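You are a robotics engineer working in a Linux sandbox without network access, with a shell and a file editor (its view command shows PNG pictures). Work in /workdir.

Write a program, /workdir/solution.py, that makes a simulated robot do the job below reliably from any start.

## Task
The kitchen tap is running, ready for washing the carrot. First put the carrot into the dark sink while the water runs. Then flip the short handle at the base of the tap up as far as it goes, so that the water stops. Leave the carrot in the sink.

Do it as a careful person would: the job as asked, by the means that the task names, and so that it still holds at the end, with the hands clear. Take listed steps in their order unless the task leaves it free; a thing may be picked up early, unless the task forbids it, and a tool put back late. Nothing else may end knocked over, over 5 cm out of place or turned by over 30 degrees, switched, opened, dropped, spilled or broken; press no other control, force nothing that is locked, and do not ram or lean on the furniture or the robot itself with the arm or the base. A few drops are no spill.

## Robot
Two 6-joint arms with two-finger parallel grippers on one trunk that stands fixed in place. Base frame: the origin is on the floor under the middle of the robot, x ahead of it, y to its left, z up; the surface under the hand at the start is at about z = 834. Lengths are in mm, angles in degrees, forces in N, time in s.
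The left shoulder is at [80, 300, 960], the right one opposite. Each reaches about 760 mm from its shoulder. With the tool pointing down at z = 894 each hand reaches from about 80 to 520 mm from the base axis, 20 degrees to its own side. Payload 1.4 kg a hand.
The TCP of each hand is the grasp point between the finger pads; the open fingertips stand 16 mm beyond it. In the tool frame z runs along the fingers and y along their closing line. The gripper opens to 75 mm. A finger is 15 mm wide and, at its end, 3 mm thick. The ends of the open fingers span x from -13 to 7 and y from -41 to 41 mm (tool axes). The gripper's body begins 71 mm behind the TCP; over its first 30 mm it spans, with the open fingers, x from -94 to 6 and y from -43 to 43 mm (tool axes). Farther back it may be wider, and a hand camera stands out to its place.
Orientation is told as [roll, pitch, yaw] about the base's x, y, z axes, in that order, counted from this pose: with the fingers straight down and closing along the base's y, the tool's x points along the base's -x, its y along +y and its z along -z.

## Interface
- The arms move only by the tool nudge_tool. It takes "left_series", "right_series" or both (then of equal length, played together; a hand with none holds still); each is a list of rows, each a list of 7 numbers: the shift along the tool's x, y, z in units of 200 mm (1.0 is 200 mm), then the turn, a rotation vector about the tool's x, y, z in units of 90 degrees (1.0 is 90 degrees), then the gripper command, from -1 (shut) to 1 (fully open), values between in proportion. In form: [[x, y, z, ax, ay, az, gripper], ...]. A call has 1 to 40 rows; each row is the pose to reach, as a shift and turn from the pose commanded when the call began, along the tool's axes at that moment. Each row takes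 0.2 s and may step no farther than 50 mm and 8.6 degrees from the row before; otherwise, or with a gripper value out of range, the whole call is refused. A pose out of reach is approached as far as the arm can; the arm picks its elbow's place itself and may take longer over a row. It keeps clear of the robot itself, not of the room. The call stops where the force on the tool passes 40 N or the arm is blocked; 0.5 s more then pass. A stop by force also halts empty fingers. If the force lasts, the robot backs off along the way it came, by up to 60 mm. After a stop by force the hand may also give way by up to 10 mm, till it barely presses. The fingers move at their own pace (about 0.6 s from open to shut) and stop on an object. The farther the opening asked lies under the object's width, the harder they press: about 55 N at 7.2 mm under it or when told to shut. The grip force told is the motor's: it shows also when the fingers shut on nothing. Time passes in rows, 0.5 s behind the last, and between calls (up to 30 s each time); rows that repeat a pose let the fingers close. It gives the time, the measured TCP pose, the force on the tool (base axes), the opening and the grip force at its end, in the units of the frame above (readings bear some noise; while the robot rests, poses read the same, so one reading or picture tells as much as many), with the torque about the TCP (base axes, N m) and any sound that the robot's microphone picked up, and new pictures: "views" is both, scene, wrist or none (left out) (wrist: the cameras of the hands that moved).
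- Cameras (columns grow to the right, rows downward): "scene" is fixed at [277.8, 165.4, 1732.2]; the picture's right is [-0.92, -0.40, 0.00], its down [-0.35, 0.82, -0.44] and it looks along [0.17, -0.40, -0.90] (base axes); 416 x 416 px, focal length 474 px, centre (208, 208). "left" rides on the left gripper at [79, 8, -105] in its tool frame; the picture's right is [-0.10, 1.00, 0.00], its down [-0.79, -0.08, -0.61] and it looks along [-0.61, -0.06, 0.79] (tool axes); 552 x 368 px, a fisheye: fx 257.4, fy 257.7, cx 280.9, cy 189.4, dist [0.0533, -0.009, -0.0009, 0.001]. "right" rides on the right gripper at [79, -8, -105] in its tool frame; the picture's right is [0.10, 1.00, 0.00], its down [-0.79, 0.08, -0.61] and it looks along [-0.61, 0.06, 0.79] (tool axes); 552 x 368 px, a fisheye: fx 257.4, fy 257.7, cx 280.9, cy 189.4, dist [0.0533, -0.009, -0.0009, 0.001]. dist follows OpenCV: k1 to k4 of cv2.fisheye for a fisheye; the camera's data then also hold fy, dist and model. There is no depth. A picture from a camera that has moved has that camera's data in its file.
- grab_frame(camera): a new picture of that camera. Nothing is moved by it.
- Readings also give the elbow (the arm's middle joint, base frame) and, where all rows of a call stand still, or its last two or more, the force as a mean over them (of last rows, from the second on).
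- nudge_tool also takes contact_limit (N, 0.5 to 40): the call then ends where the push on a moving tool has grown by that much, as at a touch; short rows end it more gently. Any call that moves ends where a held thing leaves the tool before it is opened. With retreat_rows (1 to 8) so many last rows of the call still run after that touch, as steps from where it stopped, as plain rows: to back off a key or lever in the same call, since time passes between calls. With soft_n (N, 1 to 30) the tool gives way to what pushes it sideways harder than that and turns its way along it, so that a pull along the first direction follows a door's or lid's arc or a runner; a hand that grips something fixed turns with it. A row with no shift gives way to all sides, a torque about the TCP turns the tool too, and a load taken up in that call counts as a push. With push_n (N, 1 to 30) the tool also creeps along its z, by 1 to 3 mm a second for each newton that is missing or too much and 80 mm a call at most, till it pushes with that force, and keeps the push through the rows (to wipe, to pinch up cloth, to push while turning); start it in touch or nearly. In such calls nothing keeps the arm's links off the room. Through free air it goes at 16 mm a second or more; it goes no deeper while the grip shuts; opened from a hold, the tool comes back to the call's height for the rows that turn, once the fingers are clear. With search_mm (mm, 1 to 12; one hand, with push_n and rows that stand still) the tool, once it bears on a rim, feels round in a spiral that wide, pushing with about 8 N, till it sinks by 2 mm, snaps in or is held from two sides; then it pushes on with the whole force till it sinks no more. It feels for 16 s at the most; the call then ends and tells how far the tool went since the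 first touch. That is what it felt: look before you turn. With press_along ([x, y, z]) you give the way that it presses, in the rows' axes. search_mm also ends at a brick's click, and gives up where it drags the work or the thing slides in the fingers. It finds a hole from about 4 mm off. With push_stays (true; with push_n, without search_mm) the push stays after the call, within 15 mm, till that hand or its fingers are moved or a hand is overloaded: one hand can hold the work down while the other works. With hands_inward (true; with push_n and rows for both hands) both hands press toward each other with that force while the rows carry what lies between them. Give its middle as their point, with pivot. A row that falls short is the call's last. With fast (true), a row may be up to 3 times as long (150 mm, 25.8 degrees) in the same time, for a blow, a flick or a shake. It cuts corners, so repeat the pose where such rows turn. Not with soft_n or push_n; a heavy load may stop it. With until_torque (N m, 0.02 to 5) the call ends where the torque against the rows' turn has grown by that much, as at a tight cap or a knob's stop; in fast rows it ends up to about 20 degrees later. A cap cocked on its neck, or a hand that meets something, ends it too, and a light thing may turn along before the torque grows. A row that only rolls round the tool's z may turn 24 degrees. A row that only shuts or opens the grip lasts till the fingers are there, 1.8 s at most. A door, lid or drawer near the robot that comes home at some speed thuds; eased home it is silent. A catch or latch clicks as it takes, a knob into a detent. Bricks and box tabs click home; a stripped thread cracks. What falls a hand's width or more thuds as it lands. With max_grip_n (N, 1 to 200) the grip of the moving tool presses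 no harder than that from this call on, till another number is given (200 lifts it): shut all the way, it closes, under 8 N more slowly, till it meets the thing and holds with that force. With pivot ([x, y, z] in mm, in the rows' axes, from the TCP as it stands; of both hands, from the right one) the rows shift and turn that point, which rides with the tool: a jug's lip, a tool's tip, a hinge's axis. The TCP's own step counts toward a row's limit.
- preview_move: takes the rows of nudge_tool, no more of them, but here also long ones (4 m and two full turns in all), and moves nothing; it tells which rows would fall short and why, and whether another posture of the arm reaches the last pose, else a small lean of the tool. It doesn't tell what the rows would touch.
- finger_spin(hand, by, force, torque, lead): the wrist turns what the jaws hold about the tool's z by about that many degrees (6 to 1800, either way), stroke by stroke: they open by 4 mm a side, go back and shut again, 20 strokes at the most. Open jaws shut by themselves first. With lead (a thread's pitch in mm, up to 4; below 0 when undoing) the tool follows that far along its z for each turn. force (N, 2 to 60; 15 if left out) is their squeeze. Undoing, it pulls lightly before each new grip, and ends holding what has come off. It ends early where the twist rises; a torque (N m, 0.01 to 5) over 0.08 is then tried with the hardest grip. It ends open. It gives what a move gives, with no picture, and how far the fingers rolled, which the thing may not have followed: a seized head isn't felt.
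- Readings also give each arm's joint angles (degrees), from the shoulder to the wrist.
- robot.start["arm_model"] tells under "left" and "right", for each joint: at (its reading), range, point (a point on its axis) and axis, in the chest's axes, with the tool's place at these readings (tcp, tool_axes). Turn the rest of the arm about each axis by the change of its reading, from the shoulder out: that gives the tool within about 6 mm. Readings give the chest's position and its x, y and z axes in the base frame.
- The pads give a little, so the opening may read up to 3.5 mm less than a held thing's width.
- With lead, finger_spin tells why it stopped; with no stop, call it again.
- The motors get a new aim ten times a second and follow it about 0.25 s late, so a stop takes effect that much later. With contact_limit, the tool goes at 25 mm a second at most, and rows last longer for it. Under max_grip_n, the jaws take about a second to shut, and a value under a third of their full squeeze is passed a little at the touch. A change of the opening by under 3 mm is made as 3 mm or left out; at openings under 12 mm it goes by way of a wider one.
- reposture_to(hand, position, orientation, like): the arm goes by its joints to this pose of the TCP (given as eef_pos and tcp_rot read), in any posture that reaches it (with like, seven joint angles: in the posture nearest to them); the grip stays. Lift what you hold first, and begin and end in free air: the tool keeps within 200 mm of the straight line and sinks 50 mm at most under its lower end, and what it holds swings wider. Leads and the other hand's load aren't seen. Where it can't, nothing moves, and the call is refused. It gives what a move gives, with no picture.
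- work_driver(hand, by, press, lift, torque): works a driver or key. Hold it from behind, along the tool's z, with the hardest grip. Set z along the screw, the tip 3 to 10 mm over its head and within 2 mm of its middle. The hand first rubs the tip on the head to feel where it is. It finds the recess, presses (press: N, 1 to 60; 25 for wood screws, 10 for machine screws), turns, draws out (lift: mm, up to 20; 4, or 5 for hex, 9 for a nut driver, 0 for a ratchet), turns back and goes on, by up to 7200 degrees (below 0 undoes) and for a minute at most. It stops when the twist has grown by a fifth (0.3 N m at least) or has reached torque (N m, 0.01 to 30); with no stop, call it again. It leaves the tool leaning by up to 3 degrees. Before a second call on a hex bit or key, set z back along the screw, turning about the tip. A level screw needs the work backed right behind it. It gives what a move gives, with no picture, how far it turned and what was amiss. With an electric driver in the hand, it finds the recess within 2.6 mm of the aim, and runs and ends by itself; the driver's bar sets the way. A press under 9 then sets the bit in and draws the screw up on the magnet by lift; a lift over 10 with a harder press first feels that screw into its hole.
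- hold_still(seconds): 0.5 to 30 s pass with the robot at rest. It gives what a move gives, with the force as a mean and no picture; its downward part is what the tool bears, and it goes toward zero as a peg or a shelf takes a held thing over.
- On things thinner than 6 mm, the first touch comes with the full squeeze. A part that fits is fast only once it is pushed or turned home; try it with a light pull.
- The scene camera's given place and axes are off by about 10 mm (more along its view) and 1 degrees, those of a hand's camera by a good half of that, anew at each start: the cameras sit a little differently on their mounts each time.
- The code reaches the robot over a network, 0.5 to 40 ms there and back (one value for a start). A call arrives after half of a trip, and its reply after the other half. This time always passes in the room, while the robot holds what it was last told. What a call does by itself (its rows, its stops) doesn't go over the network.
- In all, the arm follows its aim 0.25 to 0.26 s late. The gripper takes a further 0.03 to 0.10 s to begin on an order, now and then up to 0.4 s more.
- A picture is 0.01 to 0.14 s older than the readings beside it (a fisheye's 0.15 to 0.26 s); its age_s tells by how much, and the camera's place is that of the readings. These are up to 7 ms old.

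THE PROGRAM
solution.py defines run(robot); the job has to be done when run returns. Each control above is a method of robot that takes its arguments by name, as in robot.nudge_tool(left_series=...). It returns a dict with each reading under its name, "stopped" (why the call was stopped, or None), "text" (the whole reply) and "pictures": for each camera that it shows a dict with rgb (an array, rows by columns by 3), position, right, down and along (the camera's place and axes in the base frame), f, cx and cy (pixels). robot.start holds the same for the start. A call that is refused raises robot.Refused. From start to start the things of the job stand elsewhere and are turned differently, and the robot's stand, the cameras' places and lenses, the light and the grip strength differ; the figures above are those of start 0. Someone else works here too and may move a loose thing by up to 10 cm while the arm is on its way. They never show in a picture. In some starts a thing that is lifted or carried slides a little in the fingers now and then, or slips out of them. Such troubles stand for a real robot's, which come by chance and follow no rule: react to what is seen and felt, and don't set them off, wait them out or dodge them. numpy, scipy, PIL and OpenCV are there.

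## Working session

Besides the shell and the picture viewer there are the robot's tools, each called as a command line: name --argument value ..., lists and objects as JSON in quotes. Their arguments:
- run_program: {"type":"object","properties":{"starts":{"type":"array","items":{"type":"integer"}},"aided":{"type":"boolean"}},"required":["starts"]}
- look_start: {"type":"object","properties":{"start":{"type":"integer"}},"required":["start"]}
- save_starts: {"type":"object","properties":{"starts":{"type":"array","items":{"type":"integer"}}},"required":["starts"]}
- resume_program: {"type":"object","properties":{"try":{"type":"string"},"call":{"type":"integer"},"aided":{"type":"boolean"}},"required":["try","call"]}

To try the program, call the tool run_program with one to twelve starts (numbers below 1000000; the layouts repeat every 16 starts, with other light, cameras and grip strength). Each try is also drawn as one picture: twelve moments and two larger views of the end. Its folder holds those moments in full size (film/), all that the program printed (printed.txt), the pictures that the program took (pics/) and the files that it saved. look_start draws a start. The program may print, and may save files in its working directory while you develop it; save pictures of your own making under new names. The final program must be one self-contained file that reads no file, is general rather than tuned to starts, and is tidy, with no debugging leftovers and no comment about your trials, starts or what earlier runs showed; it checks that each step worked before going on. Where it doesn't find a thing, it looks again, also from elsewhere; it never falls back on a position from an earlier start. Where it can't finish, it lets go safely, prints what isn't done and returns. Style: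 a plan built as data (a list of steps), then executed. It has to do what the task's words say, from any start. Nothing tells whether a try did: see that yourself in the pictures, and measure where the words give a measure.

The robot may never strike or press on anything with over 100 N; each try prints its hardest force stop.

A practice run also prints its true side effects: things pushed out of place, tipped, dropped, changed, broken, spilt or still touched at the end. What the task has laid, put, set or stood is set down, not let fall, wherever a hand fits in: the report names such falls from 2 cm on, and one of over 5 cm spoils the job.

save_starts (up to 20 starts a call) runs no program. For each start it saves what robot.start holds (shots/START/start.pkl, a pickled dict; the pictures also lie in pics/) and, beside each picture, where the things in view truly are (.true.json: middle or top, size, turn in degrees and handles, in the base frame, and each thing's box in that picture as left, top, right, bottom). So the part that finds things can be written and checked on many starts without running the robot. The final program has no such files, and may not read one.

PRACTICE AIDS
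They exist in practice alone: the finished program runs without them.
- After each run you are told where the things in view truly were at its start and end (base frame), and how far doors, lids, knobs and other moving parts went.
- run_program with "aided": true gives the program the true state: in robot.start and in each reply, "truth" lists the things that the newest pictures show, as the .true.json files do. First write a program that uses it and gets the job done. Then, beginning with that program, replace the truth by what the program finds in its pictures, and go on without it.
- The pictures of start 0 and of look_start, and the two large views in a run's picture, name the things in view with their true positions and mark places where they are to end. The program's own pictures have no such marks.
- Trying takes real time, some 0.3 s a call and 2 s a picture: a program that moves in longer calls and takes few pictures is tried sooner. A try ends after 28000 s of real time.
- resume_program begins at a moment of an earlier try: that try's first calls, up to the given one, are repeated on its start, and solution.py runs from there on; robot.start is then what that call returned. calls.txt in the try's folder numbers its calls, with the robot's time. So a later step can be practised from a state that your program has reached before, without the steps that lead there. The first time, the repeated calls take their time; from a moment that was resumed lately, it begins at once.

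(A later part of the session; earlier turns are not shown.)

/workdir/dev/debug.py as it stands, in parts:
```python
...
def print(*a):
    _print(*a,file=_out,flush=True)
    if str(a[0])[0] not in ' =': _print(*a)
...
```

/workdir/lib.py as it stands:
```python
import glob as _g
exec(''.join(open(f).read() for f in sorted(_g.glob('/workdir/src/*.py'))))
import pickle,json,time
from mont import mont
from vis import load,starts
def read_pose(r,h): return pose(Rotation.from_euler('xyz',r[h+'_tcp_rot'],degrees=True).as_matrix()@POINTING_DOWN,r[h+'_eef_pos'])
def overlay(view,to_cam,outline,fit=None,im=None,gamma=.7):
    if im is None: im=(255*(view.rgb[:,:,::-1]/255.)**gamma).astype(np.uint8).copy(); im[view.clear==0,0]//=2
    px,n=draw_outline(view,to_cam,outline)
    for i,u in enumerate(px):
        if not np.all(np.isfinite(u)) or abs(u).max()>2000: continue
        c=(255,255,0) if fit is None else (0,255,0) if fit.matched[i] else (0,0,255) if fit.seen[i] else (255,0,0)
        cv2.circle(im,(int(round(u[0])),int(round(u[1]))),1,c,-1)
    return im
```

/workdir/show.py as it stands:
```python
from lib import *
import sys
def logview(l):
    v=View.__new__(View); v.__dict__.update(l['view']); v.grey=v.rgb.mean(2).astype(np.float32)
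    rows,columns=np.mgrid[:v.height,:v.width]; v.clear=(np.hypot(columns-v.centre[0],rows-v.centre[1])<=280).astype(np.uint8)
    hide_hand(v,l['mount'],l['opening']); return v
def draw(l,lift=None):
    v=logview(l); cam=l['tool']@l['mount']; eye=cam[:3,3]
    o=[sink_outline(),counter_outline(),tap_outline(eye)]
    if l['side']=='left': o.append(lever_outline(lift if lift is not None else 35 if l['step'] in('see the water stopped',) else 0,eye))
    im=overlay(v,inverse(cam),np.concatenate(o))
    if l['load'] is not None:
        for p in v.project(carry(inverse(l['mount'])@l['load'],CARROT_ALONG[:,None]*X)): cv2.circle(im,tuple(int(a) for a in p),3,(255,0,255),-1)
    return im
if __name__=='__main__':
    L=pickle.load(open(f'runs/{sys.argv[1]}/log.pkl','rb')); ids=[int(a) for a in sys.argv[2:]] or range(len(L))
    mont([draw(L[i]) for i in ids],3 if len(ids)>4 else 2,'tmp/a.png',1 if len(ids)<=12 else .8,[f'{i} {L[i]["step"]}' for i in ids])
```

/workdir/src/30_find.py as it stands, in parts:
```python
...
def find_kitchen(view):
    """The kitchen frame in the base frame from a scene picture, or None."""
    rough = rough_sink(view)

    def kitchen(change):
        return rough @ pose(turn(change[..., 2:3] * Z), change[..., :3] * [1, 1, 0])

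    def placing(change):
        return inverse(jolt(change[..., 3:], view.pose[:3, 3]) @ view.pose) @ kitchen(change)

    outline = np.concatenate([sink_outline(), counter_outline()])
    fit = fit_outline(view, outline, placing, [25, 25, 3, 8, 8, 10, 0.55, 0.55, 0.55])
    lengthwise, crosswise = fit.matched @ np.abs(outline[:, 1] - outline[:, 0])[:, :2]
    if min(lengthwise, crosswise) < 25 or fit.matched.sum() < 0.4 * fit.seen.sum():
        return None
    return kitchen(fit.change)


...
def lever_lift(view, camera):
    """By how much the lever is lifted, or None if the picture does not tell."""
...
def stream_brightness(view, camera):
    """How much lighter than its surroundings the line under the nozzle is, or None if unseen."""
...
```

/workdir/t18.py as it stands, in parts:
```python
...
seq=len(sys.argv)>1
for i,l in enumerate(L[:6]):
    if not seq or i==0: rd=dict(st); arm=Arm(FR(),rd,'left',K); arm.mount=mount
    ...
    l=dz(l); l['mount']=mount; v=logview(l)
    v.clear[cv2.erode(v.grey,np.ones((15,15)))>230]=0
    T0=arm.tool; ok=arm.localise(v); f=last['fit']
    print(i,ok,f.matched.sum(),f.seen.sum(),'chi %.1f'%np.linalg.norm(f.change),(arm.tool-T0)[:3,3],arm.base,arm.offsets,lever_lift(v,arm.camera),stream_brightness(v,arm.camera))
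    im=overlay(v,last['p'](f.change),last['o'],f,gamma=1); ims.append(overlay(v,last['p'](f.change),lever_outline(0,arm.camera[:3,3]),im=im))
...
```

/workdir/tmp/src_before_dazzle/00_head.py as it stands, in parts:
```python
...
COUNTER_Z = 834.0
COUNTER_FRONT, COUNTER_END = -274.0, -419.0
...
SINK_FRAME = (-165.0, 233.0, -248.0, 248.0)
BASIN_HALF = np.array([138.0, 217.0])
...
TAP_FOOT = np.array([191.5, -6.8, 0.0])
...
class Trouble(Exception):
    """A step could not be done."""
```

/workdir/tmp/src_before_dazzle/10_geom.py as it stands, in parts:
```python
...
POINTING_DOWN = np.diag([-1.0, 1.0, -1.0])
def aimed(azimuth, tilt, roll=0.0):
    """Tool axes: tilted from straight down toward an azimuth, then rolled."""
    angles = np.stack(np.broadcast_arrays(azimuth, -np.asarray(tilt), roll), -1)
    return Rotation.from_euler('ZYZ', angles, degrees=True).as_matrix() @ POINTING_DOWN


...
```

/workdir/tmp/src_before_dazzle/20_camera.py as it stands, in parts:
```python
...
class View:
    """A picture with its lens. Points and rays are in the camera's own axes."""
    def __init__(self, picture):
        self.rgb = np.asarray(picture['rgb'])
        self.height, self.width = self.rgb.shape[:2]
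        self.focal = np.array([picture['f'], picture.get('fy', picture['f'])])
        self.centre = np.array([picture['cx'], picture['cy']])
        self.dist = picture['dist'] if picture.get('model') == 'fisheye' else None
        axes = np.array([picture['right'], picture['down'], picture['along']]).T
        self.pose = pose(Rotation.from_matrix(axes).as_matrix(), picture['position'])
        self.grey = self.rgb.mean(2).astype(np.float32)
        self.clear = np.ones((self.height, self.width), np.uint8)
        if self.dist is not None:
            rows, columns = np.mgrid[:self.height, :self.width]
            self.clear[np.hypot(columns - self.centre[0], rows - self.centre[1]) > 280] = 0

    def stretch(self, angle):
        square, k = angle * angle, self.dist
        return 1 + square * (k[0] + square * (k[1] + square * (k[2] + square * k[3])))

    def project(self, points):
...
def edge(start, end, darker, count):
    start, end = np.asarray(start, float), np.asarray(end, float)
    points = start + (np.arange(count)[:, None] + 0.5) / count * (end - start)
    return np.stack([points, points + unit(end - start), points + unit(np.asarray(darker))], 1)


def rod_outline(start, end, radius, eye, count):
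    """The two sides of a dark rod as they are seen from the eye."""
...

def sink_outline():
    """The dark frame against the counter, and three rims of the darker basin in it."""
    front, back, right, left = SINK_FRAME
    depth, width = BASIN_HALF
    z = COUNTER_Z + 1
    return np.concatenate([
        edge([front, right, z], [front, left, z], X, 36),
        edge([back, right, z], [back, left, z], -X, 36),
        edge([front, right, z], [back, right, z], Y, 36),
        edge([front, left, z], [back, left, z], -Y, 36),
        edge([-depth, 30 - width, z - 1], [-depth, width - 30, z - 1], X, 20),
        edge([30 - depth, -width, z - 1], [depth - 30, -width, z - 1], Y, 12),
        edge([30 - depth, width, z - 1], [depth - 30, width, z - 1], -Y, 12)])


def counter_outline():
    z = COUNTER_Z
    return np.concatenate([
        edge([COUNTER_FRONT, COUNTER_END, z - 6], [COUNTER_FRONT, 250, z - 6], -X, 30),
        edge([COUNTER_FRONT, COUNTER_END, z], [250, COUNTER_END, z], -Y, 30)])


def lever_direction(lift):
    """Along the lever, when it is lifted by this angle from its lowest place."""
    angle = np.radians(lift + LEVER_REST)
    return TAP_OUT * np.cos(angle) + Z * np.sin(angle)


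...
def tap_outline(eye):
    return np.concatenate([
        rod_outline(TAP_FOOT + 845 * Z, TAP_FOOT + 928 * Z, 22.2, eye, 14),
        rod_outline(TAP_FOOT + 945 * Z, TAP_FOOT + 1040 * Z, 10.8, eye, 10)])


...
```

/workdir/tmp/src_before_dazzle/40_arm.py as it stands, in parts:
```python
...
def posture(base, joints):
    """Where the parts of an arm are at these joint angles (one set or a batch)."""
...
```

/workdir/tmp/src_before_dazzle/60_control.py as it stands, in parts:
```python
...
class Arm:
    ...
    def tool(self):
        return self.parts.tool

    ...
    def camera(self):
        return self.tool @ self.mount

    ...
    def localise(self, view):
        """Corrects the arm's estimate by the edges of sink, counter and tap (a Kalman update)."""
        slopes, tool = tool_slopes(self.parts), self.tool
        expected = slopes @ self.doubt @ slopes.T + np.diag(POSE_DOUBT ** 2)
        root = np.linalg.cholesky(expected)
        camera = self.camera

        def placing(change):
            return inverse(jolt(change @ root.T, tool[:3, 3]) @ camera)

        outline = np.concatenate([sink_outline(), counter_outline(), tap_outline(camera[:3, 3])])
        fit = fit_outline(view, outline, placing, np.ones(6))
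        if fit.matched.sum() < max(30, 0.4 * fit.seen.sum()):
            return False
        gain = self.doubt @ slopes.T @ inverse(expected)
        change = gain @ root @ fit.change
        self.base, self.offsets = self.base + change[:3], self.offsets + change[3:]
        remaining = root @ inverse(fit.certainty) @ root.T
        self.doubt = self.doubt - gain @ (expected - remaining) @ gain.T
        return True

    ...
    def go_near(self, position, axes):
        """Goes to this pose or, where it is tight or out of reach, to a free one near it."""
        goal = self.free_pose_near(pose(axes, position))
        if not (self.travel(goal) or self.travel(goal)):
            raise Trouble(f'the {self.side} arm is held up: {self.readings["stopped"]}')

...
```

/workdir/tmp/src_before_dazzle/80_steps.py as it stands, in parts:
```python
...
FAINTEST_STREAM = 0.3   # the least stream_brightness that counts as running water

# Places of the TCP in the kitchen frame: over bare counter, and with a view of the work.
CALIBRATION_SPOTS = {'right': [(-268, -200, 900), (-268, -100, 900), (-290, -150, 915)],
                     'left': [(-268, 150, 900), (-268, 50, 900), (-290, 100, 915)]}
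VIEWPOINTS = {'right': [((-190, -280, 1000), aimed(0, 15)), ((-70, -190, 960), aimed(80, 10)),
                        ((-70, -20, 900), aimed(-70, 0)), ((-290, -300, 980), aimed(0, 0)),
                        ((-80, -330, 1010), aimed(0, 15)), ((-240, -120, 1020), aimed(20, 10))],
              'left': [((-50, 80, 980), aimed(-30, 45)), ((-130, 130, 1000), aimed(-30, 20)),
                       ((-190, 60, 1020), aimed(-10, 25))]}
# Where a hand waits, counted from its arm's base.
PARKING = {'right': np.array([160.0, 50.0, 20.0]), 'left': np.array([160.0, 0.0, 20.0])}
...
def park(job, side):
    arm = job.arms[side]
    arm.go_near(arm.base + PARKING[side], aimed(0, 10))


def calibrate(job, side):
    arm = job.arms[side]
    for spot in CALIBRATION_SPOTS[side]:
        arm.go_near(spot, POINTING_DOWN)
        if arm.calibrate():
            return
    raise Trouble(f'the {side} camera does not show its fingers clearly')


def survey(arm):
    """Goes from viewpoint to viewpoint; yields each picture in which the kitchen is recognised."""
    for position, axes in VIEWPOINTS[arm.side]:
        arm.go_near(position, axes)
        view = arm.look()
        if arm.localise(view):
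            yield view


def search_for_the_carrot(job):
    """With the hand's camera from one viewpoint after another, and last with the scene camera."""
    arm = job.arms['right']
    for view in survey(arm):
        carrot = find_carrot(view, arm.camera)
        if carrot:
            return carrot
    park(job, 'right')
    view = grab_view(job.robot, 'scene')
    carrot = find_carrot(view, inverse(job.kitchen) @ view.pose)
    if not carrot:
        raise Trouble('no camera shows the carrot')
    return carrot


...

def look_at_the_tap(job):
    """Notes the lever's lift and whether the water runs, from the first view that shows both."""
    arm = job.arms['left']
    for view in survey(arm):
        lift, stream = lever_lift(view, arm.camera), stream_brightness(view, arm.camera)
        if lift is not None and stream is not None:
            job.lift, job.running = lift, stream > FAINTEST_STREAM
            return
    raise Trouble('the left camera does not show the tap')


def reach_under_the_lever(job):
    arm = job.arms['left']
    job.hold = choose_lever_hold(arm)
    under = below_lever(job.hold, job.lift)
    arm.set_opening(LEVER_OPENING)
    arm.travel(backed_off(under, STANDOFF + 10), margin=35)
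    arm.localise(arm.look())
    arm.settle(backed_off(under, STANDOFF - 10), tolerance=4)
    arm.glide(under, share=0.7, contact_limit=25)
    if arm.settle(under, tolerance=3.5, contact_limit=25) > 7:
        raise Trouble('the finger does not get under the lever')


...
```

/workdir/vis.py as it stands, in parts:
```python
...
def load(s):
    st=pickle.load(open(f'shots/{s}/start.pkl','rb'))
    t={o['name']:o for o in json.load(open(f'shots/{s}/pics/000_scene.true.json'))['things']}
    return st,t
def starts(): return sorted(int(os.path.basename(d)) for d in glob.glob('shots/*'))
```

View /workdir/tmp/a.png

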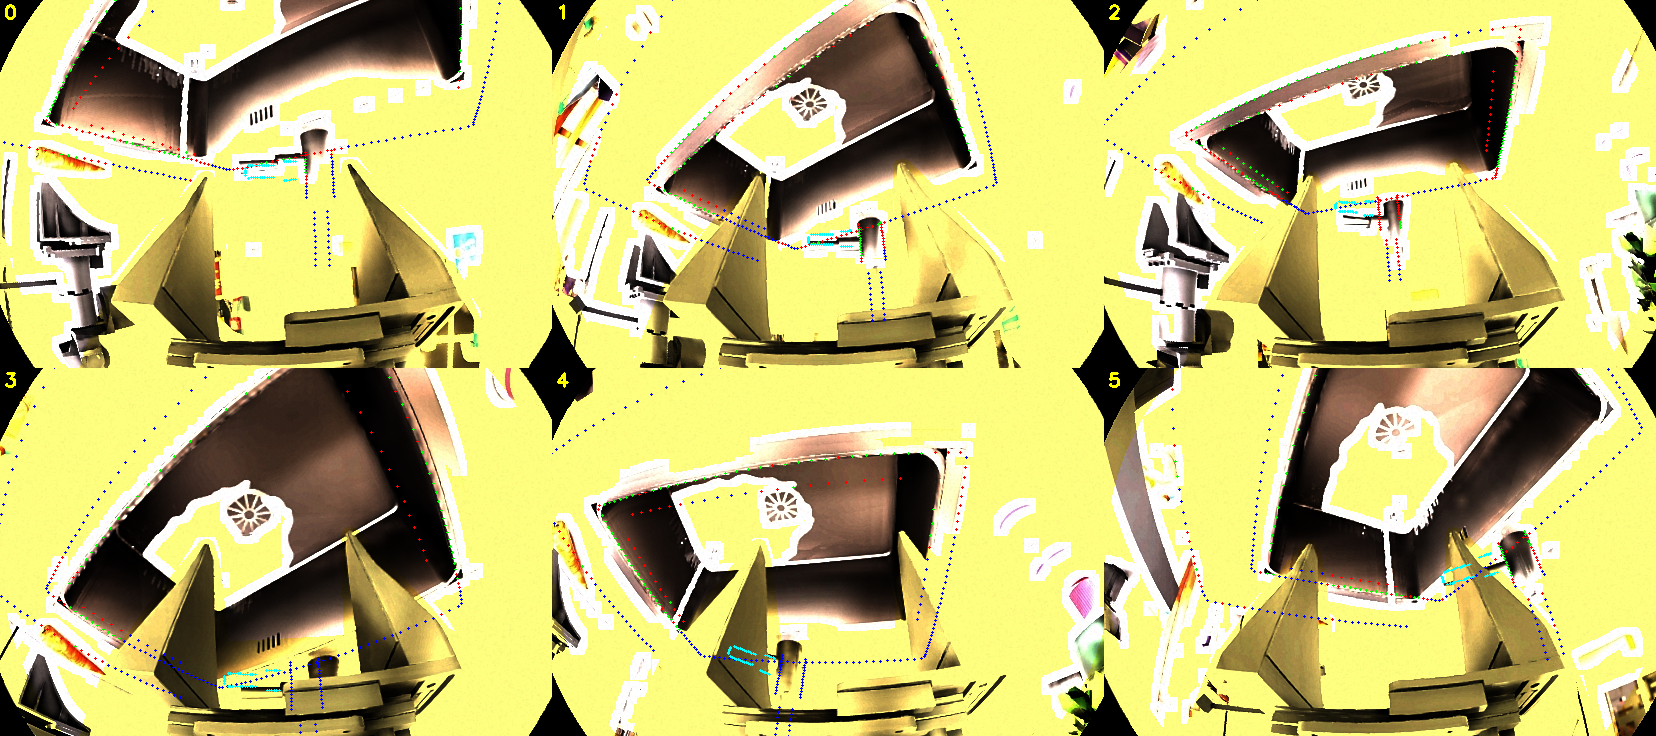

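```bash
cd /workdir && python - <<'E'
s=open('t18.py').read()
s=s.replace("ims=[]\n","""ims=[]
def rims():
    depth,width=BASIN_HALF; z=COUNTER_Z+1
    return np.concatenate([
        edge([-depth, 30 - width, z - 1], [-depth, width - 30, z - 1], X, 40),
        edge([30 - depth, -width, z - 1], [depth - 30, -width, z - 1], Y, 24),
        edge([30 - depth, width, z - 1], [depth - 30, width, z - 1], -Y, 24)])
lib.sink_outline=rims; lib.counter_outline=lambda:np.zeros((0,3,3))
""").replace("    v.clear[cv2.erode","    if 0: v.clear[cv2.erode")
open('t19.py','w').write(s)
E
python t19.py seq; python t19.py
```

```text
0 True 44 104 chi 1.5 [-14.    4.3  -1. ] [-464.5  290.6  959.9] [ 0.2 -0.  -0.   0.5 -0.1 -0.7] 0.5 1.0313801765441895
1 True 74 102 chi 2.6 [-0.3 -3.9 -3.5] [-468.3  286.5  957.1] [-0.4  0.1  0.1 -0.2 -1.7 -0.1] -3.5 None
2 True 71 121 chi 3.6 [4.1 1.3 2.3] [-459.5  281.9  960.7] [-0.2 -0.1  0.3  1.3 -1.7  0.1] 5.5 0.008986949920654297
3 True 53 70 chi 1.4 [ 0.6 -0.3 -0.6] [-459.1  282.2  959.7] [-0.3 -0.2  0.3  1.2 -1.7  0. ] None None
4 True 68 75 chi 1.6 [ 1.1 -0.   0.3] [-457.2  283.7  961.5] [-0.6 -0.   0.4  1.1 -1.9 -0.3] None 0.04260969161987305
5 True 58 80 chi 0.9 [-0.2 -0.4  0.3] [-457.1  283.1  961.8] [-0.6 -0.   0.4  1.2 -2.  -0.4] None 0.6342785358428955
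0 True 44 104 chi 1.5 [-14.    4.3  -1. ] [-464.5  290.6  959.9] [ 0.2 -0.  -0.   0.5 -0.1 -0.7] 0.5 1.0313801765441895
1 True 75 102 chi 1.7 [-12.2  -2.1  -2.1] [-463.   279.2  958.3] [ 0.1  0.  -0.1  0.9 -1.6  0.5] -6.0 None
2 True 79 123 chi 1.5 [15.2 -0.  -1.8] [-436.1  275.8  961.4] [ 0.3  0.2  0.2  1.8 -2.2  0.7] 9.0 0.008183479309082031
3 True 51 69 chi 1.1 [-8.4  0.8  1.1] [-465.4  289.1  959.9] [-0.  -0.1 -0.2 -1.  -0.8  0.2] None None
4 True 68 74 chi 1.2 [-4.9  4.7 -2.3] [-450.2  286.9  958.2] [-0.1  0.1  0.1  1.9 -0.8  0.4] None 1.1884551048278809
5 True 59 81 chi 1.7 [-11.1  -0.6  -1.8] [-459.6  280.5  959. ] [-0.1  0.1 -0.1  1.5 -1.8 -0.2] None 0.6580400466918945
```

View /workdir/tmp/a.png

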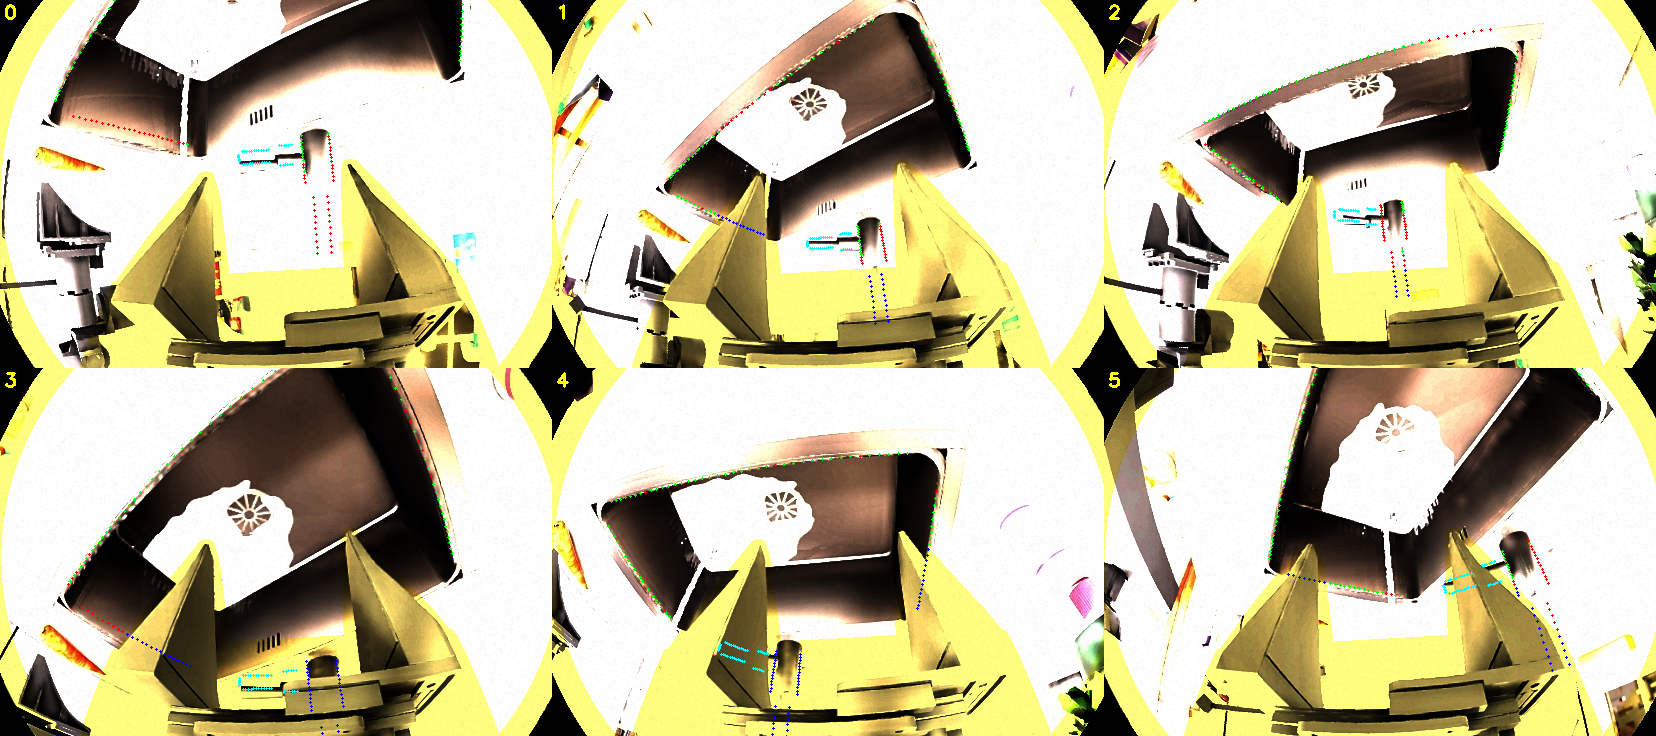

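```bash
cd /workdir && python - <<'E'
s=open('t19.py').read()
s=s.replace("        edge([-depth, 30","        edge([-165,-248,z],[-165,248,z],X,24),\n        edge([-depth, 30")
s=s.replace("lib.sink_outline=rims;","lib.tap_outline=lambda eye: rod_outline(TAP_FOOT + 840 * Z, TAP_FOOT + 880 * Z, 22.2, eye, 12)\nlib.sink_outline=rims;")
s=s.replace("for i,l in enumerate(L[:6]):","order=[int(c) for c in sys.argv[1]] if seq else range(6)\nfor i,l in enumerate([L[k] for k in order]):")
s=s.replace("arm.base,arm.offsets,","arm.base,arm.offsets,'at lever',posture(arm.base,np.array([-20,55,50,-15,30,80.])+arm.offsets).tool[:3,3],")
open('t19b.py','w').write(s)
E
python t19b.py; echo; python t19b.py 012345; echo;  python t19b.py 431520
```

```text
0 True 46 91 chi 1.5 [-13.1   5.   -2.2] [-462.5  291.1  959.6] [ 0.2 -0.   0.   0.8 -0.  -0.8] at lever [ 206.6    1.2 1094.1] -1.5 1.1463537216186523
1 True 89 119 chi 1.7 [-12.3  -2.4  -1.5] [-462.4  278.5  959.1] [ 0.1  0.  -0.   1.1 -1.6  0.4] at lever [ 209.4   -8.1 1093.1] 4.0 None
2 True 86 133 chi 1.9 [-8.2  2.5 -2.6] [-458.2  279.7  959.1] [ 0.1  0.1  0.   2.  -1.9  0.6] at lever [ 214.    -6.  1088.2] 1.5 0.04258537292480469
3 True 51 87 chi 1.1 [-8.4  0.8  1.1] [-465.4  289.1  959.9] [-0.  -0.1 -0.2 -1.  -0.8  0.2] at lever [ 204.    -1.1 1105.5] None None
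4 True 68 98 chi 1.2 [-5.1  4.  -1.9] [-450.3  285.8  958.6] [-0.   0.1  0.1  2.  -0.9  0.4] at lever [ 219.4   -4.2 1086.9] None 1.209672451019287
5 True 65 91 chi 1.6 [-10.4   0.4  -2. ] [-458.3  282.   958.9] [-0.1  0.1 -0.   1.6 -1.5 -0.3] at lever [ 212.3   -7.  1090.1] None 0.713087797164917

0 True 46 91 chi 1.5 [-13.1   5.   -2.2] [-462.5  291.1  959.6] [ 0.2 -0.   0.   0.8 -0.  -0.8] at lever [ 206.6    1.2 1094.1] -1.5 1.1463537216186523
1 True 86 119 chi 2.4 [-0.9 -4.5 -2.9] [-467.3  285.6  957.3] [-0.2  0.1  0.1  0.  -1.5 -0.1] at lever [ 203.    -5.  1093.4] -5.0 None
2 True 88 133 chi 3.2 [2.9 1.5 1.9] [-460.3  282.6  959.7] [-0.2 -0.1  0.2  1.3 -1.6  0. ] at lever [ 209.5   -7.6 1091.7] 5.0 0.011298656463623047
3 True 54 89 chi 1.6 [ 0.8 -0.3 -0.6] [-459.5  282.9  958.5] [-0.3 -0.2  0.3  1.2 -1.7 -0.1] at lever [ 209.6   -8.  1092.1] None None
4 True 67 98 chi 1.7 [ 1.1 -0.1  0.4] [-457.5  284.5  960.5] [-0.6 -0.1  0.4  1.1 -1.8 -0.4] at lever [ 210.5  -10.1 1091. ] None 0.596585750579834
5 True 64 91 chi 0.8 [-0.1 -0.2  0.1] [-457.5  284.1  960.8] [-0.6 -0.   0.4  1.2 -1.9 -0.5] at lever [ 210.6  -10.3 1090.8] None 0.6800880432128906

0 True 68 98 chi 1.2 [-5.1  4.  -1.9] [-450.3  285.8  958.6] [-0.   0.1  0.1  2.  -0.9  0.4] at lever [ 219.4   -4.2 1086.9] None 1.209672451019287
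1 True 61 87 chi 1.2 [-0.1 -3.1  0.8] [-450.7  283.1  958.3] [-0.2 -0.   0.   1.9 -1.3  0.1] at lever [ 218.6   -7.7 1088.5] None None
2 True 84 119 chi 2.0 [-1.9 -1.8  1.1] [-452.2  280.5  958.9] [-0.2 -0.1  0.   2.  -1.4  0.1] at lever [ 217.2   -9.6 1089.8] 0.5 None
3 True 63 90 chi 1.4 [-1.2 -1.   1.2] [-451.4  280.6  959. ] [-0.5 -0.2 -0.1  2.4 -1.7 -0.4] at lever [ 216.6  -12.6 1090.3] None 0.738243579864502
4 True 86 133 chi 2.0 [-0.3  0.  -0.2] [-451.6  278.4  958.4] [-0.3 -0.3 -0.   2.6 -1.8 -0.1] at lever [ 217.2  -11.9 1090.2] 3.0 0.09346389770507812
5 True 54 91 chi 2.3 [-0.7 -0.1 -0.3] [-452.8  275.2  959.7] [ 0.  -0.4  0.2  2.6 -1.8  0.3] at lever [ 217.6  -11.1 1089.8] 2.0 1.1560065746307373
```

View /workdir/tmp/a.png

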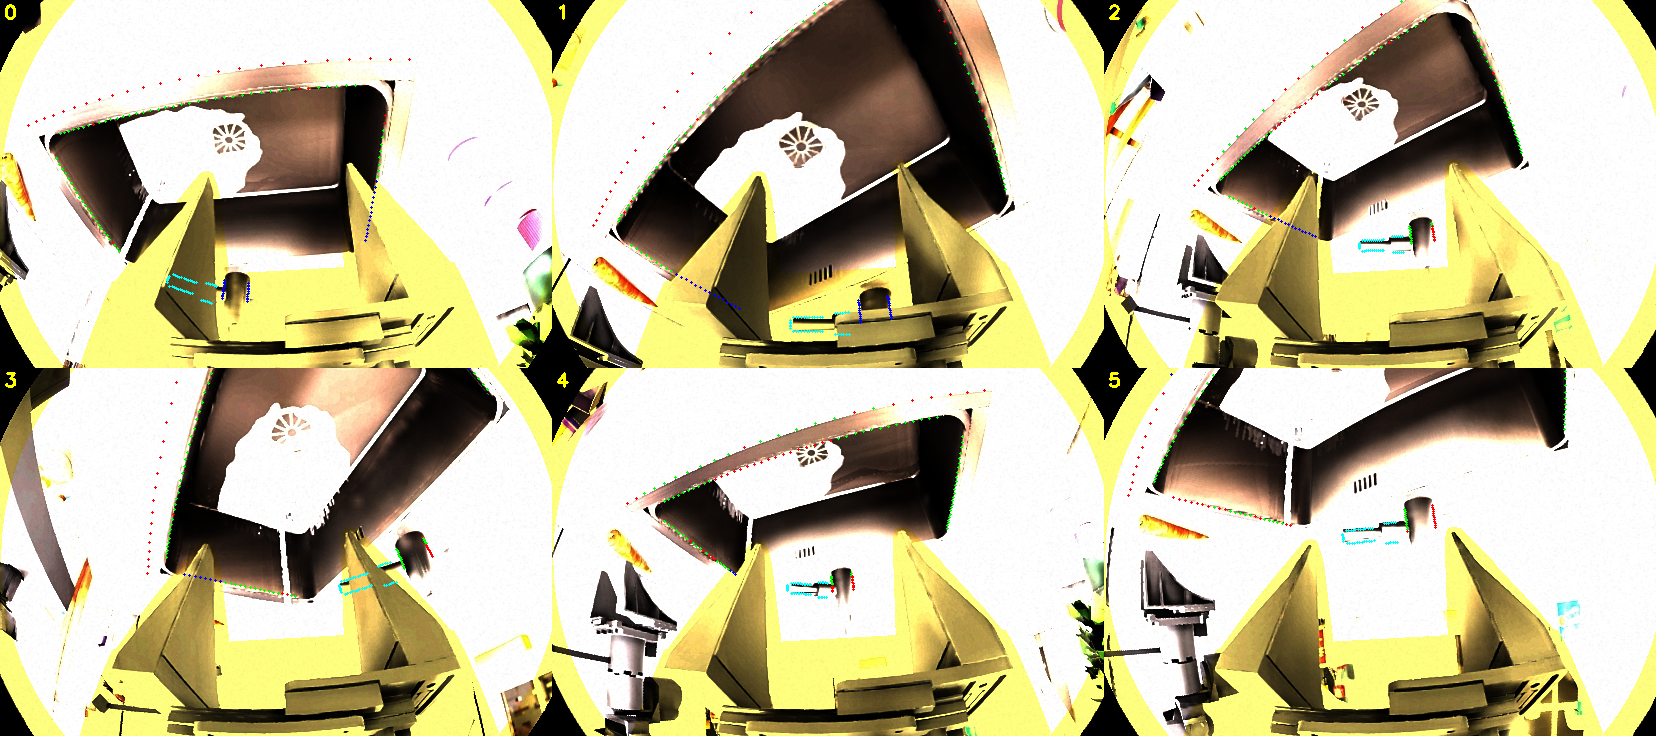

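```bash
cd /workdir && python - <<'E'
def sub(p,old,new):
    s=open(p).read(); assert s.count(old)==1,(p,old,s.count(old)); open(p,'w').write(s.replace(old,new))
p='src/20_camera.py'
sub(p,"""        self.grey = self.rgb.mean(2).astype(np.float32)
        self.clear =""","""        self.clear =""")
sub(p,"""columns - self.centre[0], rows - self.centre[1]) > 280] = 0
""","""columns - self.centre[0], rows - self.centre[1]) > 280] = 0
        self.overexposed = np.percentile(self.rgb[self.clear > 0], 10) > 95
        if self.overexposed:        # a steep tone curve brings out what the shadows still hold
            self.rgb = (255 * (self.rgb / 255) ** 4).astype(np.uint8)
        self.grey = self.rgb.mean(2).astype(np.float32)
""")
s=open(p).read()
a=s.index("def sink_outline():"); b=s.index("def lever_direction")
s=s[:a]+'''def basin_outline(density):
    """Three rims of the dark basin against its lighter frame."""
    (depth, width), z = BASIN_HALF, COUNTER_Z
    return np.concatenate([
        edge([-depth, 30 - width, z], [-depth, width - 30, z], X, 20 * density),
        edge([30 - depth, -width, z], [depth - 30, -width, z], Y, 12 * density),
        edge([30 - depth, width, z], [depth - 30, width, z], -Y, 12 * density)])


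def sink_outline(overexposed):
    """The edges of basin, frame and counter; few of the last two outlast overexposure."""
    (front, back, right, left), top, z = SINK_FRAME, COUNTER_Z + 1, COUNTER_Z
    if overexposed:
        return np.concatenate([
            basin_outline(2), edge([front, right, top], [front, left, top], X, 24)])
    return np.concatenate([
        basin_outline(1),
        edge([front, right, top], [front, left, top], X, 36),
        edge([back, right, top], [back, left, top], -X, 36),
        edge([front, right, top], [back, right, top], Y, 36),
        edge([front, left, top], [back, left, top], -Y, 36),
        edge([COUNTER_FRONT, COUNTER_END, z - 6], [COUNTER_FRONT, 250, z - 6], -X, 30),
        edge([COUNTER_FRONT, COUNTER_END, z], [250, COUNTER_END, z], -Y, 30)])


'''+s[b:]
open(p,'w').write(s)
sub('src/30_find.py',"outline = np.concatenate([sink_outline(), counter_outline()])","outline = sink_outline(view.overexposed)")
sub('src/60_control.py',"outline = np.concatenate([sink_outline(), counter_outline(), tap_outline(camera[:3, 3])])","outline = np.concatenate([sink_outline(view.overexposed), tap_outline(camera[:3, 3])])")
sub('show.py',"o=[sink_outline(),counter_outline(),tap_outline(eye)]","o=[sink_outline(getattr(v,'overexposed',False)),tap_outline(eye)]")
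p='src/80_steps.py'
s=open(p).read()
a=s.index("# Places of the TCP"); b=s.index("# Where a hand waits")
s=s[:a]+'''# Poses of the tool in the kitchen frame: with a light ground behind the fingers,
# with a view of counter and basin, and with a view of the tap.
FINGER_VIEWS = {'right': [((-268, -200, 900), aimed(0, 0)), ((-268, -100, 900), aimed(0, 0)),
                          ((-100, -40, 980), aimed(0, 45))],
                'left': [((-268, 150, 900), aimed(0, 0)), ((-268, 50, 900), aimed(0, 0)),
                         ((-50, 80, 980), aimed(-30, 45))]}
CARROT_VIEWS = [((-190, -280, 1000), aimed(0, 15)), ((-70, -190, 960), aimed(80, 10)),
                ((-70, -20, 900), aimed(-70, 0)), ((-290, -300, 980), aimed(0, 0)),
                ((-80, -330, 1010), aimed(0, 15)), ((-240, -120, 1020), aimed(20, 10))]
TAP_VIEWS = {'right': [((-190, -20, 1000), aimed(0, 30)), ((-130, 20, 980), aimed(-10, 35))],
             'left': [((-50, 80, 980), aimed(-30, 45)), ((-130, 130, 1000), aimed(-30, 20)),
                      ((-190, 60, 1020), aimed(-10, 25))]}
'''+s[b:]
open(p,'w').write(s)
sub(p,"""    for spot in CALIBRATION_SPOTS[side]:
        arm.go_near(spot, POINTING_DOWN)
""","""    for position, axes in FINGER_VIEWS[side]:
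        arm.go_near(position, axes)
""")
sub(p,"def survey(arm):","def survey(arm, viewpoints):")
sub(p,"in VIEWPOINTS[arm.side]:","in viewpoints:")
sub(p,"""    for view in survey(arm):
        carrot =""","""    for view in survey(arm, CARROT_VIEWS):
        carrot =""")
s=open(p).read()
a=s.index("def look_at_the_tap"); b=s.index("def reach_under_the_lever")
s=s[:a]+'''def read_the_tap(job, side):
    """Notes the lever's lift and whether the water runs. False if no view shows both well."""
    arm = job.arms[side]
    for view in survey(arm, TAP_VIEWS[side]):
        lift, stream = lever_lift(view, arm.camera), stream_brightness(view, arm.camera)
        if lift is not None and stream is not None and not view.overexposed:
            job.lift, job.running = lift, stream > FAINTEST_STREAM
            return True
    return False


def look_at_the_tap(job):
    """With the left camera or, where that does not do, with the right one."""
    if read_the_tap(job, 'left'):
        return
    park(job, 'left')
    seen = read_the_tap(job, 'right')
    park(job, 'right')
    if not seen:
        raise Trouble('no camera shows the tap')


'''+s[b:]
open(p,'w').write(s)
E
cat > t20.py <<'E'
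from show import *
np.set_printoptions(suppress=True,precision=1,linewidth=200)
P=[]
for s in starts():
    st,t=load(s); P.append([np.percentile(np.asarray(st['pictures'][c]['rgb'])[View(st['pictures'][c]).clear>0],10) for c in('scene','left','right')])
P=np.array(P); print(np.sort(P,0)[-4:])
L=pickle.load(open('runs/025_start2010/log.pkl','rb'))
rows,columns=np.mgrid[:368,:552]; inside=np.hypot(columns-280.9,rows-189.4)<=280
a=np.percentile(L[0]['view']['rgb'][inside],[2,5,10,20,25])
for d in ('010_start10','013_start10','014_start10','017_start2000'):
    l=[l for l in pickle.load(open(f'runs/{d}/log.pkl','rb')) if l['step']=='look at the tap'][0]
    print(a,a/np.percentile(l['view']['rgb'][inside],[2,5,10,20,25]))
for i,(x,y) in ((0,(65,160)),(3,(68,280)),(4,(16,180)),(2,(75,180))): print(L[i]['view']['rgb'][y-4:y+5:2,x].tolist())
E
python t20.py; python build.py debug
```

```text
[[ 53.  57.  55.]
 [ 56.  59.  56.]
 [ 57.  61.  57.]
 [ 57. 225.  61.]]
1468 linesTraceback (most recent call last):
  File "/workdir/t20.py", line 11, in <module>
    l=[l for l in pickle.load(open(f'runs/{d}/log.pkl','rb')) if l['step']=='look at the tap'][0]
      ~~~~~~~~~~~~~~~~~~~~~~~~~~~~~~~~~~~~~~~~~~~~~~~~~~~~~~~~~~~~~~~~~~~~~~~~~~~~~~~~~~~~~~~~^^^
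IndexError: list index out of range
```

run_program --starts '[2010]'

```text
start 2010: the program ran to its end; ended at 180 s after 98 calls; force stops 0; side effects: none; picture: runs/026_start2010/film.png
truly, at the start (base frame, mm): carrot middle [461.0, -332.0, 850.0], turned 156.0 degrees; sink top [524.0, 18.0, 661.0], turned -90.0 degrees; kitchen tap lever middle [672.0, -32.0, 883.0], turned to 35.0 degrees (shut 0.0, open 35.0); laundry soap bottle middle [465.0, 358.0, 916.0], turned -80.0 degrees; air freshener pot middle [485.0, 470.0, 990.0], turned -90.0 degrees; sink plug middle [600.0, -150.0, 676.0], turned -90.0 degrees; pothos plant middle [590.0, 488.0, 1116.0], turned -90.0 degrees; kitchen tap spout middle [648.0, -57.0, 1072.0], turned to 0.0 degrees (shut 0.0, open -45.0); middle fridge door middle [309.0, -704.0, 834.0], turned to 0.0 degrees (shut 0.0, open 92.0); chiller drawer middle [493.0, -689.0, 750.0], slid to 0.0 (shut 0.0, open 271.0); left sink cabinet door middle [279.0, 231.0, 448.0], turned to 0.0 degrees (shut 0.0, open 90.0)
truly, at the end (base frame, mm): carrot middle [466.0, 6.0, 677.0], turned -90.0 degrees; sink top [524.0, 18.0, 661.0], turned -90.0 degrees; kitchen tap lever middle [678.0, -27.0, 903.0], turned to 0.0 degrees (shut 0.0, open 35.0); laundry soap bottle middle [465.0, 358.0, 916.0], turned -80.0 degrees; air freshener pot middle [485.0, 470.0, 990.0], turned -90.0 degrees; pothos plant middle [590.0, 488.0, 1116.0], turned -90.0 degrees
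truly, parts that move: kitchen tap lever turns from 0 (shut) to 35 (open) degrees: 35 at the start, -0 to 35 on the way, 0 at the end; kitchen tap spout turns from 0 (shut) to -45 (open) degrees: 0 at the start, 0 to 0 on the way, 0 at the end; middle fridge door turns from 0 (shut) to 92 (open) degrees: 0 at the start, 0 to 0 on the way, 0 at the end; chiller drawer slides from 0 (shut) to 271 (open) mm: 0 at the start, 0 to 0 on the way, 0 at the end; left sink cabinet door turns from 0 (shut) to 90 (open) degrees: 0 at the start, 0 to 0 on the way, 0 at the end; right sink cabinet door turns from 0 (shut) to 90 (open) degrees: 0 at the start, 0 to 0 on the way, 0 at the end
The carrot lies in the sink and the tap is shut.
```

```bash
cd /workdir && sed -n '/calibrate the left/,$p' runs/026_start2010/trace.txt | cut -c1-200; python - <<'E'
s=open('t20.py').read()
a=s.index('P=[]'); b=s.index("L=pickle")
s=s[:a]+s[b:]
s=s.replace("('010_start10','013_start10','014_start10','017_start2000')","('013_start10','014_start10','017_start2000','017_start2014')").replace("=='look at the tap'",".startswith(('look at the','find the l','find the t'))")
open('t20.py','w').write(s)
E
python t20.py
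```

```text
== calibrate the left camera
      l t67 n7 at [-268.7 148.7 899.7] q [-31.0 2.0 121.0 57.0 0.0 -31.0] lead [-0.1 0.6 -0.6 -0.2 -0.5 -0.2] F [-3.0 3.0 -1.0] w 75.0 clr 90  
    calibrate False 0.12 [0.0 0.0 0.0]
      l t72 n5 at [-269.0 50.0 900.3] q [-46.0 15.0 106.0 59.0 0.0 -46.0] lead [-0.2 0.6 -0.5 0.1 -0.2 -0.4] F [-1.0 2.0 0.0] w 75.0 clr 90  
    calibrate False 0.17 [0.0 0.0 0.0]
      l t77 n10 at [-49.8 79.7 979.0] q [-27.0 10.0 103.0 22.0 2.0 2.0] lead [0.4 0.4 -0.4 -0.4 0.9 0.5] F [-6.0 2.0 -3.0] w 75.0 clr 133  
    calibrate True 0.74 [1.8 1.5 9.1]
== look at the tap
      l t81 n1 at [-49.6 79.3 979.5] q [-27.0 10.0 103.0 22.0 2.0 2.0] lead [0.3 -0.3 0.2 -0.0 0.7 0.3] F [1.0 -1.0 0.0] w 75.0 clr 133  
    localise #9 True 46 113 chi 2.0 [-13.5 -2.4 -5.6] off [0.1 0.1 0.0 1.3 -1.6 0.5]
    lever_lift -> -6.00
    stream_brightness -> 1.13
      l t86 n5 at [-129.1 130.9 1000.0] q [-23.0 12.0 86.0 62.0 2.0 6.0] lead [0.0 0.2 0.0 -0.1 0.1 -0.1] F [-6.0 1.0 -4.0] w 75.0 clr 108  
    localise #10 True 70 125 chi 0.9 [0.7 -0.1 0.6] off [-0.0 0.1 0.1 1.1 -1.9 0.3]
    lever_lift -> 2.50
    stream_brightness -> None
      l t92 n5 at [-190.9 60.2 1019.0] q [-41.0 6.0 90.0 63.0 -13.0 -29.0] lead [-0.2 -0.7 0.5 -0.1 -0.4 -0.3] F [5.0 -3.0 3.0] w 75.0 clr 205  
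    localise #11 True 78 146 chi 1.9 [1.6 0.7 1.6] off [-0.1 0.0 0.1 1.9 -2.0 0.2]
    lever_lift -> 4.00
    stream_brightness -> 0.52
      l t98 n10 at [-299.5 278.9 982.0] q [1.0 -25.0 123.0 72.0 0.0 1.0] lead [-0.3 -0.5 0.6 -0.3 0.1 -0.4] F [3.0 -2.0 3.0] w 75.0 clr 121  
      r t102 n12 at [-188.7 -18.4 999.7] q [54.0 16.0 83.0 63.0 24.0 50.0] lead [0.3 0.4 -0.4 0.1 0.5 0.4] F [-3.0 -7.0 -3.0] w 49.6 clr 180  
    localise #12 True 208 232 chi 2.1 [2.2 -2.0 -0.8] off [-0.3 -0.3 0.1 3.5 -1.0 -2.0]
    lever_lift -> 1.00
    stream_brightness -> 0.73
      r t110 n12 at [-289.4 -266.7 974.9] q [16.0 -24.0 123.0 71.0 3.0 16.0] lead [-0.5 0.2 -0.4 0.5 -0.4 -0.3] F [3.0 2.0 3.0] w 49.6 clr 113  
== reach under the lever
      l t111 n1 at [-300.0 278.7 982.2] q [0.0 -25.0 123.0 72.0 0.0 1.0] lead [-0.2 -0.3 0.5 -0.3 0.1 -0.3] F [2.0 1.0 2.0] w 56.0 clr 121  
      l t118 n26 at [77.0 -30.7 898.5] q [-30.0 53.0 107.0 -67.0 14.0 86.0] lead [0.2 0.8 -0.5 -0.7 0.3 0.3] F [-3.0 1.0 -0.0] w 56.0 clr 36  
    localise #13 False 15 30 chi 2.1 [0.0 0.0 0.0] off [-0.1 0.0 0.1 1.9 -2.0 0.2]
      l t122 n2 at [92.0 -42.6 900.7] q [-30.0 56.0 101.0 -65.0 14.0 86.0] lead [-0.2 0.7 -0.6 0.6 0.1 0.1] F [-7.0 3.0 3.0] w 56.0 clr 34  
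      l t122 n1 at [91.0 -45.7 895.4] q [-31.0 56.0 100.0 -64.0 14.0 86.0] lead [-0.2 0.3 -0.3 0.9 -0.0 0.1] F [-4.0 3.0 3.0] w 56.0 clr 33  
      l t124 n3 at [116.3 -70.8 898.1] q [-32.0 61.0 89.0 -57.0 13.0 86.0] lead [-0.2 0.8 -0.3 0.2 -0.5 -0.0] F [-8.0 5.0 4.0] w 56.0 clr 40 {'contact_limit': 25} 
      l t125 n1 at [126.7 -79.4 894.5] q [-32.0 63.0 83.0 -55.0 12.0 86.0] lead [-0.3 0.6 -0.3 0.6 -0.5 -0.1] F [-9.0 6.0 5.0] w 56.0 clr 31 {'contact_limit': 25} 
== lift the lever
      l t126 n2 at [126.3 -79.4 888.0] q [-32.0 63.0 83.0 -53.0 12.0 86.0] lead [-0.3 -1.0 -0.1 0.5 -0.5 -0.5] F [5.0 -3.0 -6.0] w 56.0 clr 31  
      l t127 n2 at [126.6 -80.2 894.8] q [-32.0 63.0 83.0 -53.0 11.0 89.0] lead [-0.2 -1.2 0.0 -0.4 -0.1 0.4] F [2.0 -1.0 -3.0] w 56.0 clr 28  
      l t128 n2 at [128.2 -80.5 912.6] q [-32.0 61.0 83.0 -53.0 12.0 86.0] lead [-0.2 -1.0 0.3 -0.1 0.0 -0.4] F [4.0 -2.0 -4.0] w 56.0 clr 29  
      l t130 n6 at [127.8 -78.5 909.4] q [-31.0 59.0 84.0 -49.0 14.0 73.0] lead [0.3 -1.4 -0.1 -0.8 0.4 -0.3] F [5.0 -4.0 -4.0] w 56.2 clr 30  
      l t131 n2 at [128.4 -77.8 912.1] q [-31.0 59.0 84.0 -49.0 15.0 73.0] lead [0.6 -1.4 -0.4 -1.8 -0.2 0.1] F [2.0 -2.0 -0.0] w 56.2 clr 31  
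      l t132 n2 at [129.7 -76.1 916.2] q [-31.0 58.0 84.0 -49.0 15.0 71.0] lead [0.7 -1.6 -1.0 -1.9 -0.8 0.0] F [-2.0 -0.0 -3.0] w 56.2 clr 32  
      l t133 n2 at [135.9 -70.1 926.2] q [-30.0 58.0 83.0 -49.0 15.0 68.0] lead [0.5 -1.7 -1.1 -1.3 -1.0 -0.1] F [-0.0 -3.0 -6.0] w 56.2 clr 35  
      l t134 n4 at [141.5 -65.1 935.2] q [-29.0 56.0 82.0 -46.0 16.0 59.0] lead [0.4 -1.8 -1.0 -1.0 -0.6 -0.3] F [3.0 -2.0 -5.0] w 56.2 clr 34  
      l t135 n4 at [146.7 -59.8 943.2] q [-28.0 55.0 80.0 -43.0 18.0 50.0] lead [0.5 -1.6 -0.9 -1.3 -0.2 -0.1] F [-2.0 0.0 -6.0] w 56.2 clr 25  
      l t137 n4 at [148.5 -57.2 941.3] q [-26.0 55.0 79.0 -41.0 20.0 41.0] lead [0.9 -1.5 -1.6 -1.9 -0.4 -0.5] F [-8.0 3.0 -1.0] w 56.2 clr 18  
      l t138 n2 at [148.5 -56.7 940.7] q [-26.0 55.0 78.0 -40.0 21.0 39.0] lead [1.3 -1.3 -1.9 -3.6 -1.5 -0.1] F [-3.0 -2.0 -5.0] w 56.3 clr 17  
      l t138 n2 at [149.2 -56.0 940.0] q [-26.0 55.0 78.0 -40.0 21.0 39.0] lead [1.6 -1.2 -2.3 -5.3 -2.4 0.1] F [-8.0 0.0 -4.0] w 56.5 clr 16  
      l t140 n2 at [149.7 -55.7 939.7] q [-26.0 55.0 78.0 -40.0 22.0 39.0] lead [1.8 -1.3 -2.6 -6.8 -3.5 0.4] F [-9.0 1.0 0.0] w 56.6 clr 15  
      l t142 n8 at [147.3 -59.1 937.6] q [-26.0 55.0 78.0 -39.0 22.0 39.0] lead [0.2 -0.0 0.1 -0.6 -0.5 0.1] F [-4.0 2.0 1.0] w 56.0 clr 19  
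      l t142 n1 at [148.4 -57.6 937.8] q [-26.0 55.0 78.0 -39.0 22.0 39.0] lead [0.1 -0.1 0.2 -0.6 -0.5 0.1] F [-3.0 1.0 0.0] w 75.0 clr 10  
      l t144 n7 at [107.7 -11.2 934.7] q [-23.0 45.0 98.0 -49.0 25.0 39.0] lead [0.1 -1.0 0.1 -0.1 0.2 0.2] F [9.0 -5.0 -4.0] w 75.0 clr 29  
== see the water stopped
      l t149 n12 at [-49.2 81.9 979.6] q [-25.0 10.0 103.0 22.0 4.0 4.0] lead [0.0 -0.6 -0.6 0.4 -0.1 -0.3] F [-0.0 1.0 -3.0] w 75.0 clr 131  
    localise #14 False 41 105 chi 1.5 [0.0 0.0 0.0] off [-0.1 0.0 0.1 1.9 -2.0 0.2]
      l t154 n5 at [-128.8 129.8 1000.0] q [-24.0 11.0 89.0 61.0 2.0 6.0] lead [0.1 0.5 -0.5 0.6 -0.3 0.1] F [0.0 -1.0 1.0] w 75.0 clr 109  
    localise #15 True 74 125 chi 1.0 [-0.0 -0.7 0.6] off [-0.0 0.0 0.2 1.9 -2.0 0.2]
    lever_lift -> 36.50
    stream_brightness -> None
      l t160 n5 at [-191.3 60.1 1018.6] q [-41.0 4.0 92.0 62.0 -13.0 -29.0] lead [-0.1 -0.4 0.0 0.5 -0.3 -0.2] F [3.0 -2.0 2.0] w 75.0 clr 205  
    localise #16 True 85 146 chi 1.4 [0.2 -0.0 0.3] off [0.0 -0.0 0.2 2.2 -2.1 0.2]
    lever_lift -> 38.50
    stream_brightness -> 0.02
      l t165 n10 at [-297.3 276.0 984.7] q [0.0 -25.0 122.0 72.0 0.0 0.0] lead [-0.1 -0.4 0.9 -0.2 0.2 -0.1] F [2.0 -2.0 4.0] w 75.0 clr 120  
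      r t170 n12 at [-191.2 -20.1 998.5] q [54.0 15.0 83.0 63.0 24.0 50.0] lead [0.2 0.7 -0.9 -0.1 0.6 0.3] F [-4.0 -7.0 -5.0] w 49.6 clr 180  
    localise #17 True 218 233 chi 1.5 [-0.1 -0.2 -0.4] off [-0.3 -0.3 0.1 3.6 -0.9 -1.9]
    lever_lift -> 38.00
    stream_brightness -> 0.08
      r t178 n12 at [-289.3 -268.4 975.4] q [16.0 -24.0 123.0 71.0 3.0 15.0] lead [0.2 0.3 -0.2 0.3 -0.3 0.1] F [2.0 3.0 2.0] w 49.6 clr 111  
== draw the left arm back again
      l t180 n1 at [-298.1 275.4 983.2] q [0.0 -25.0 123.0 72.0 -0.0 -0.0] lead [-0.1 0.3 0.2 -0.1 0.2 -0.0] F [-1.0 2.0 1.0] w 75.0 clr 120  
The carrot lies in the sink and the tap is shut.
[ 99. 122. 145. 194. 210.] [6.6 6.1 5.6 5.  4.9]
[ 99. 122. 145. 194. 210.] [6.2 5.8 5.2 4.7 4.7]
[ 99. 122. 145. 194. 210.] [9.  7.2 6.3 5.7 5.5]
[ 99. 122. 145. 194. 210.] [7.1 6.1 5.6 5.2 5. ]
[[250, 193, 138], [255, 208, 134], [255, 241, 154], [255, 255, 166], [255, 255, 183]]
[[239, 147, 101], [247, 167, 107], [255, 200, 127], [254, 210, 132], [255, 223, 144]]
[[255, 255, 185], [255, 255, 200], [255, 255, 211], [255, 255, 209], [251, 246, 176]]
[[250, 241, 172], [252, 245, 172], [255, 254, 195], [255, 255, 208], [255, 255, 205]]
```

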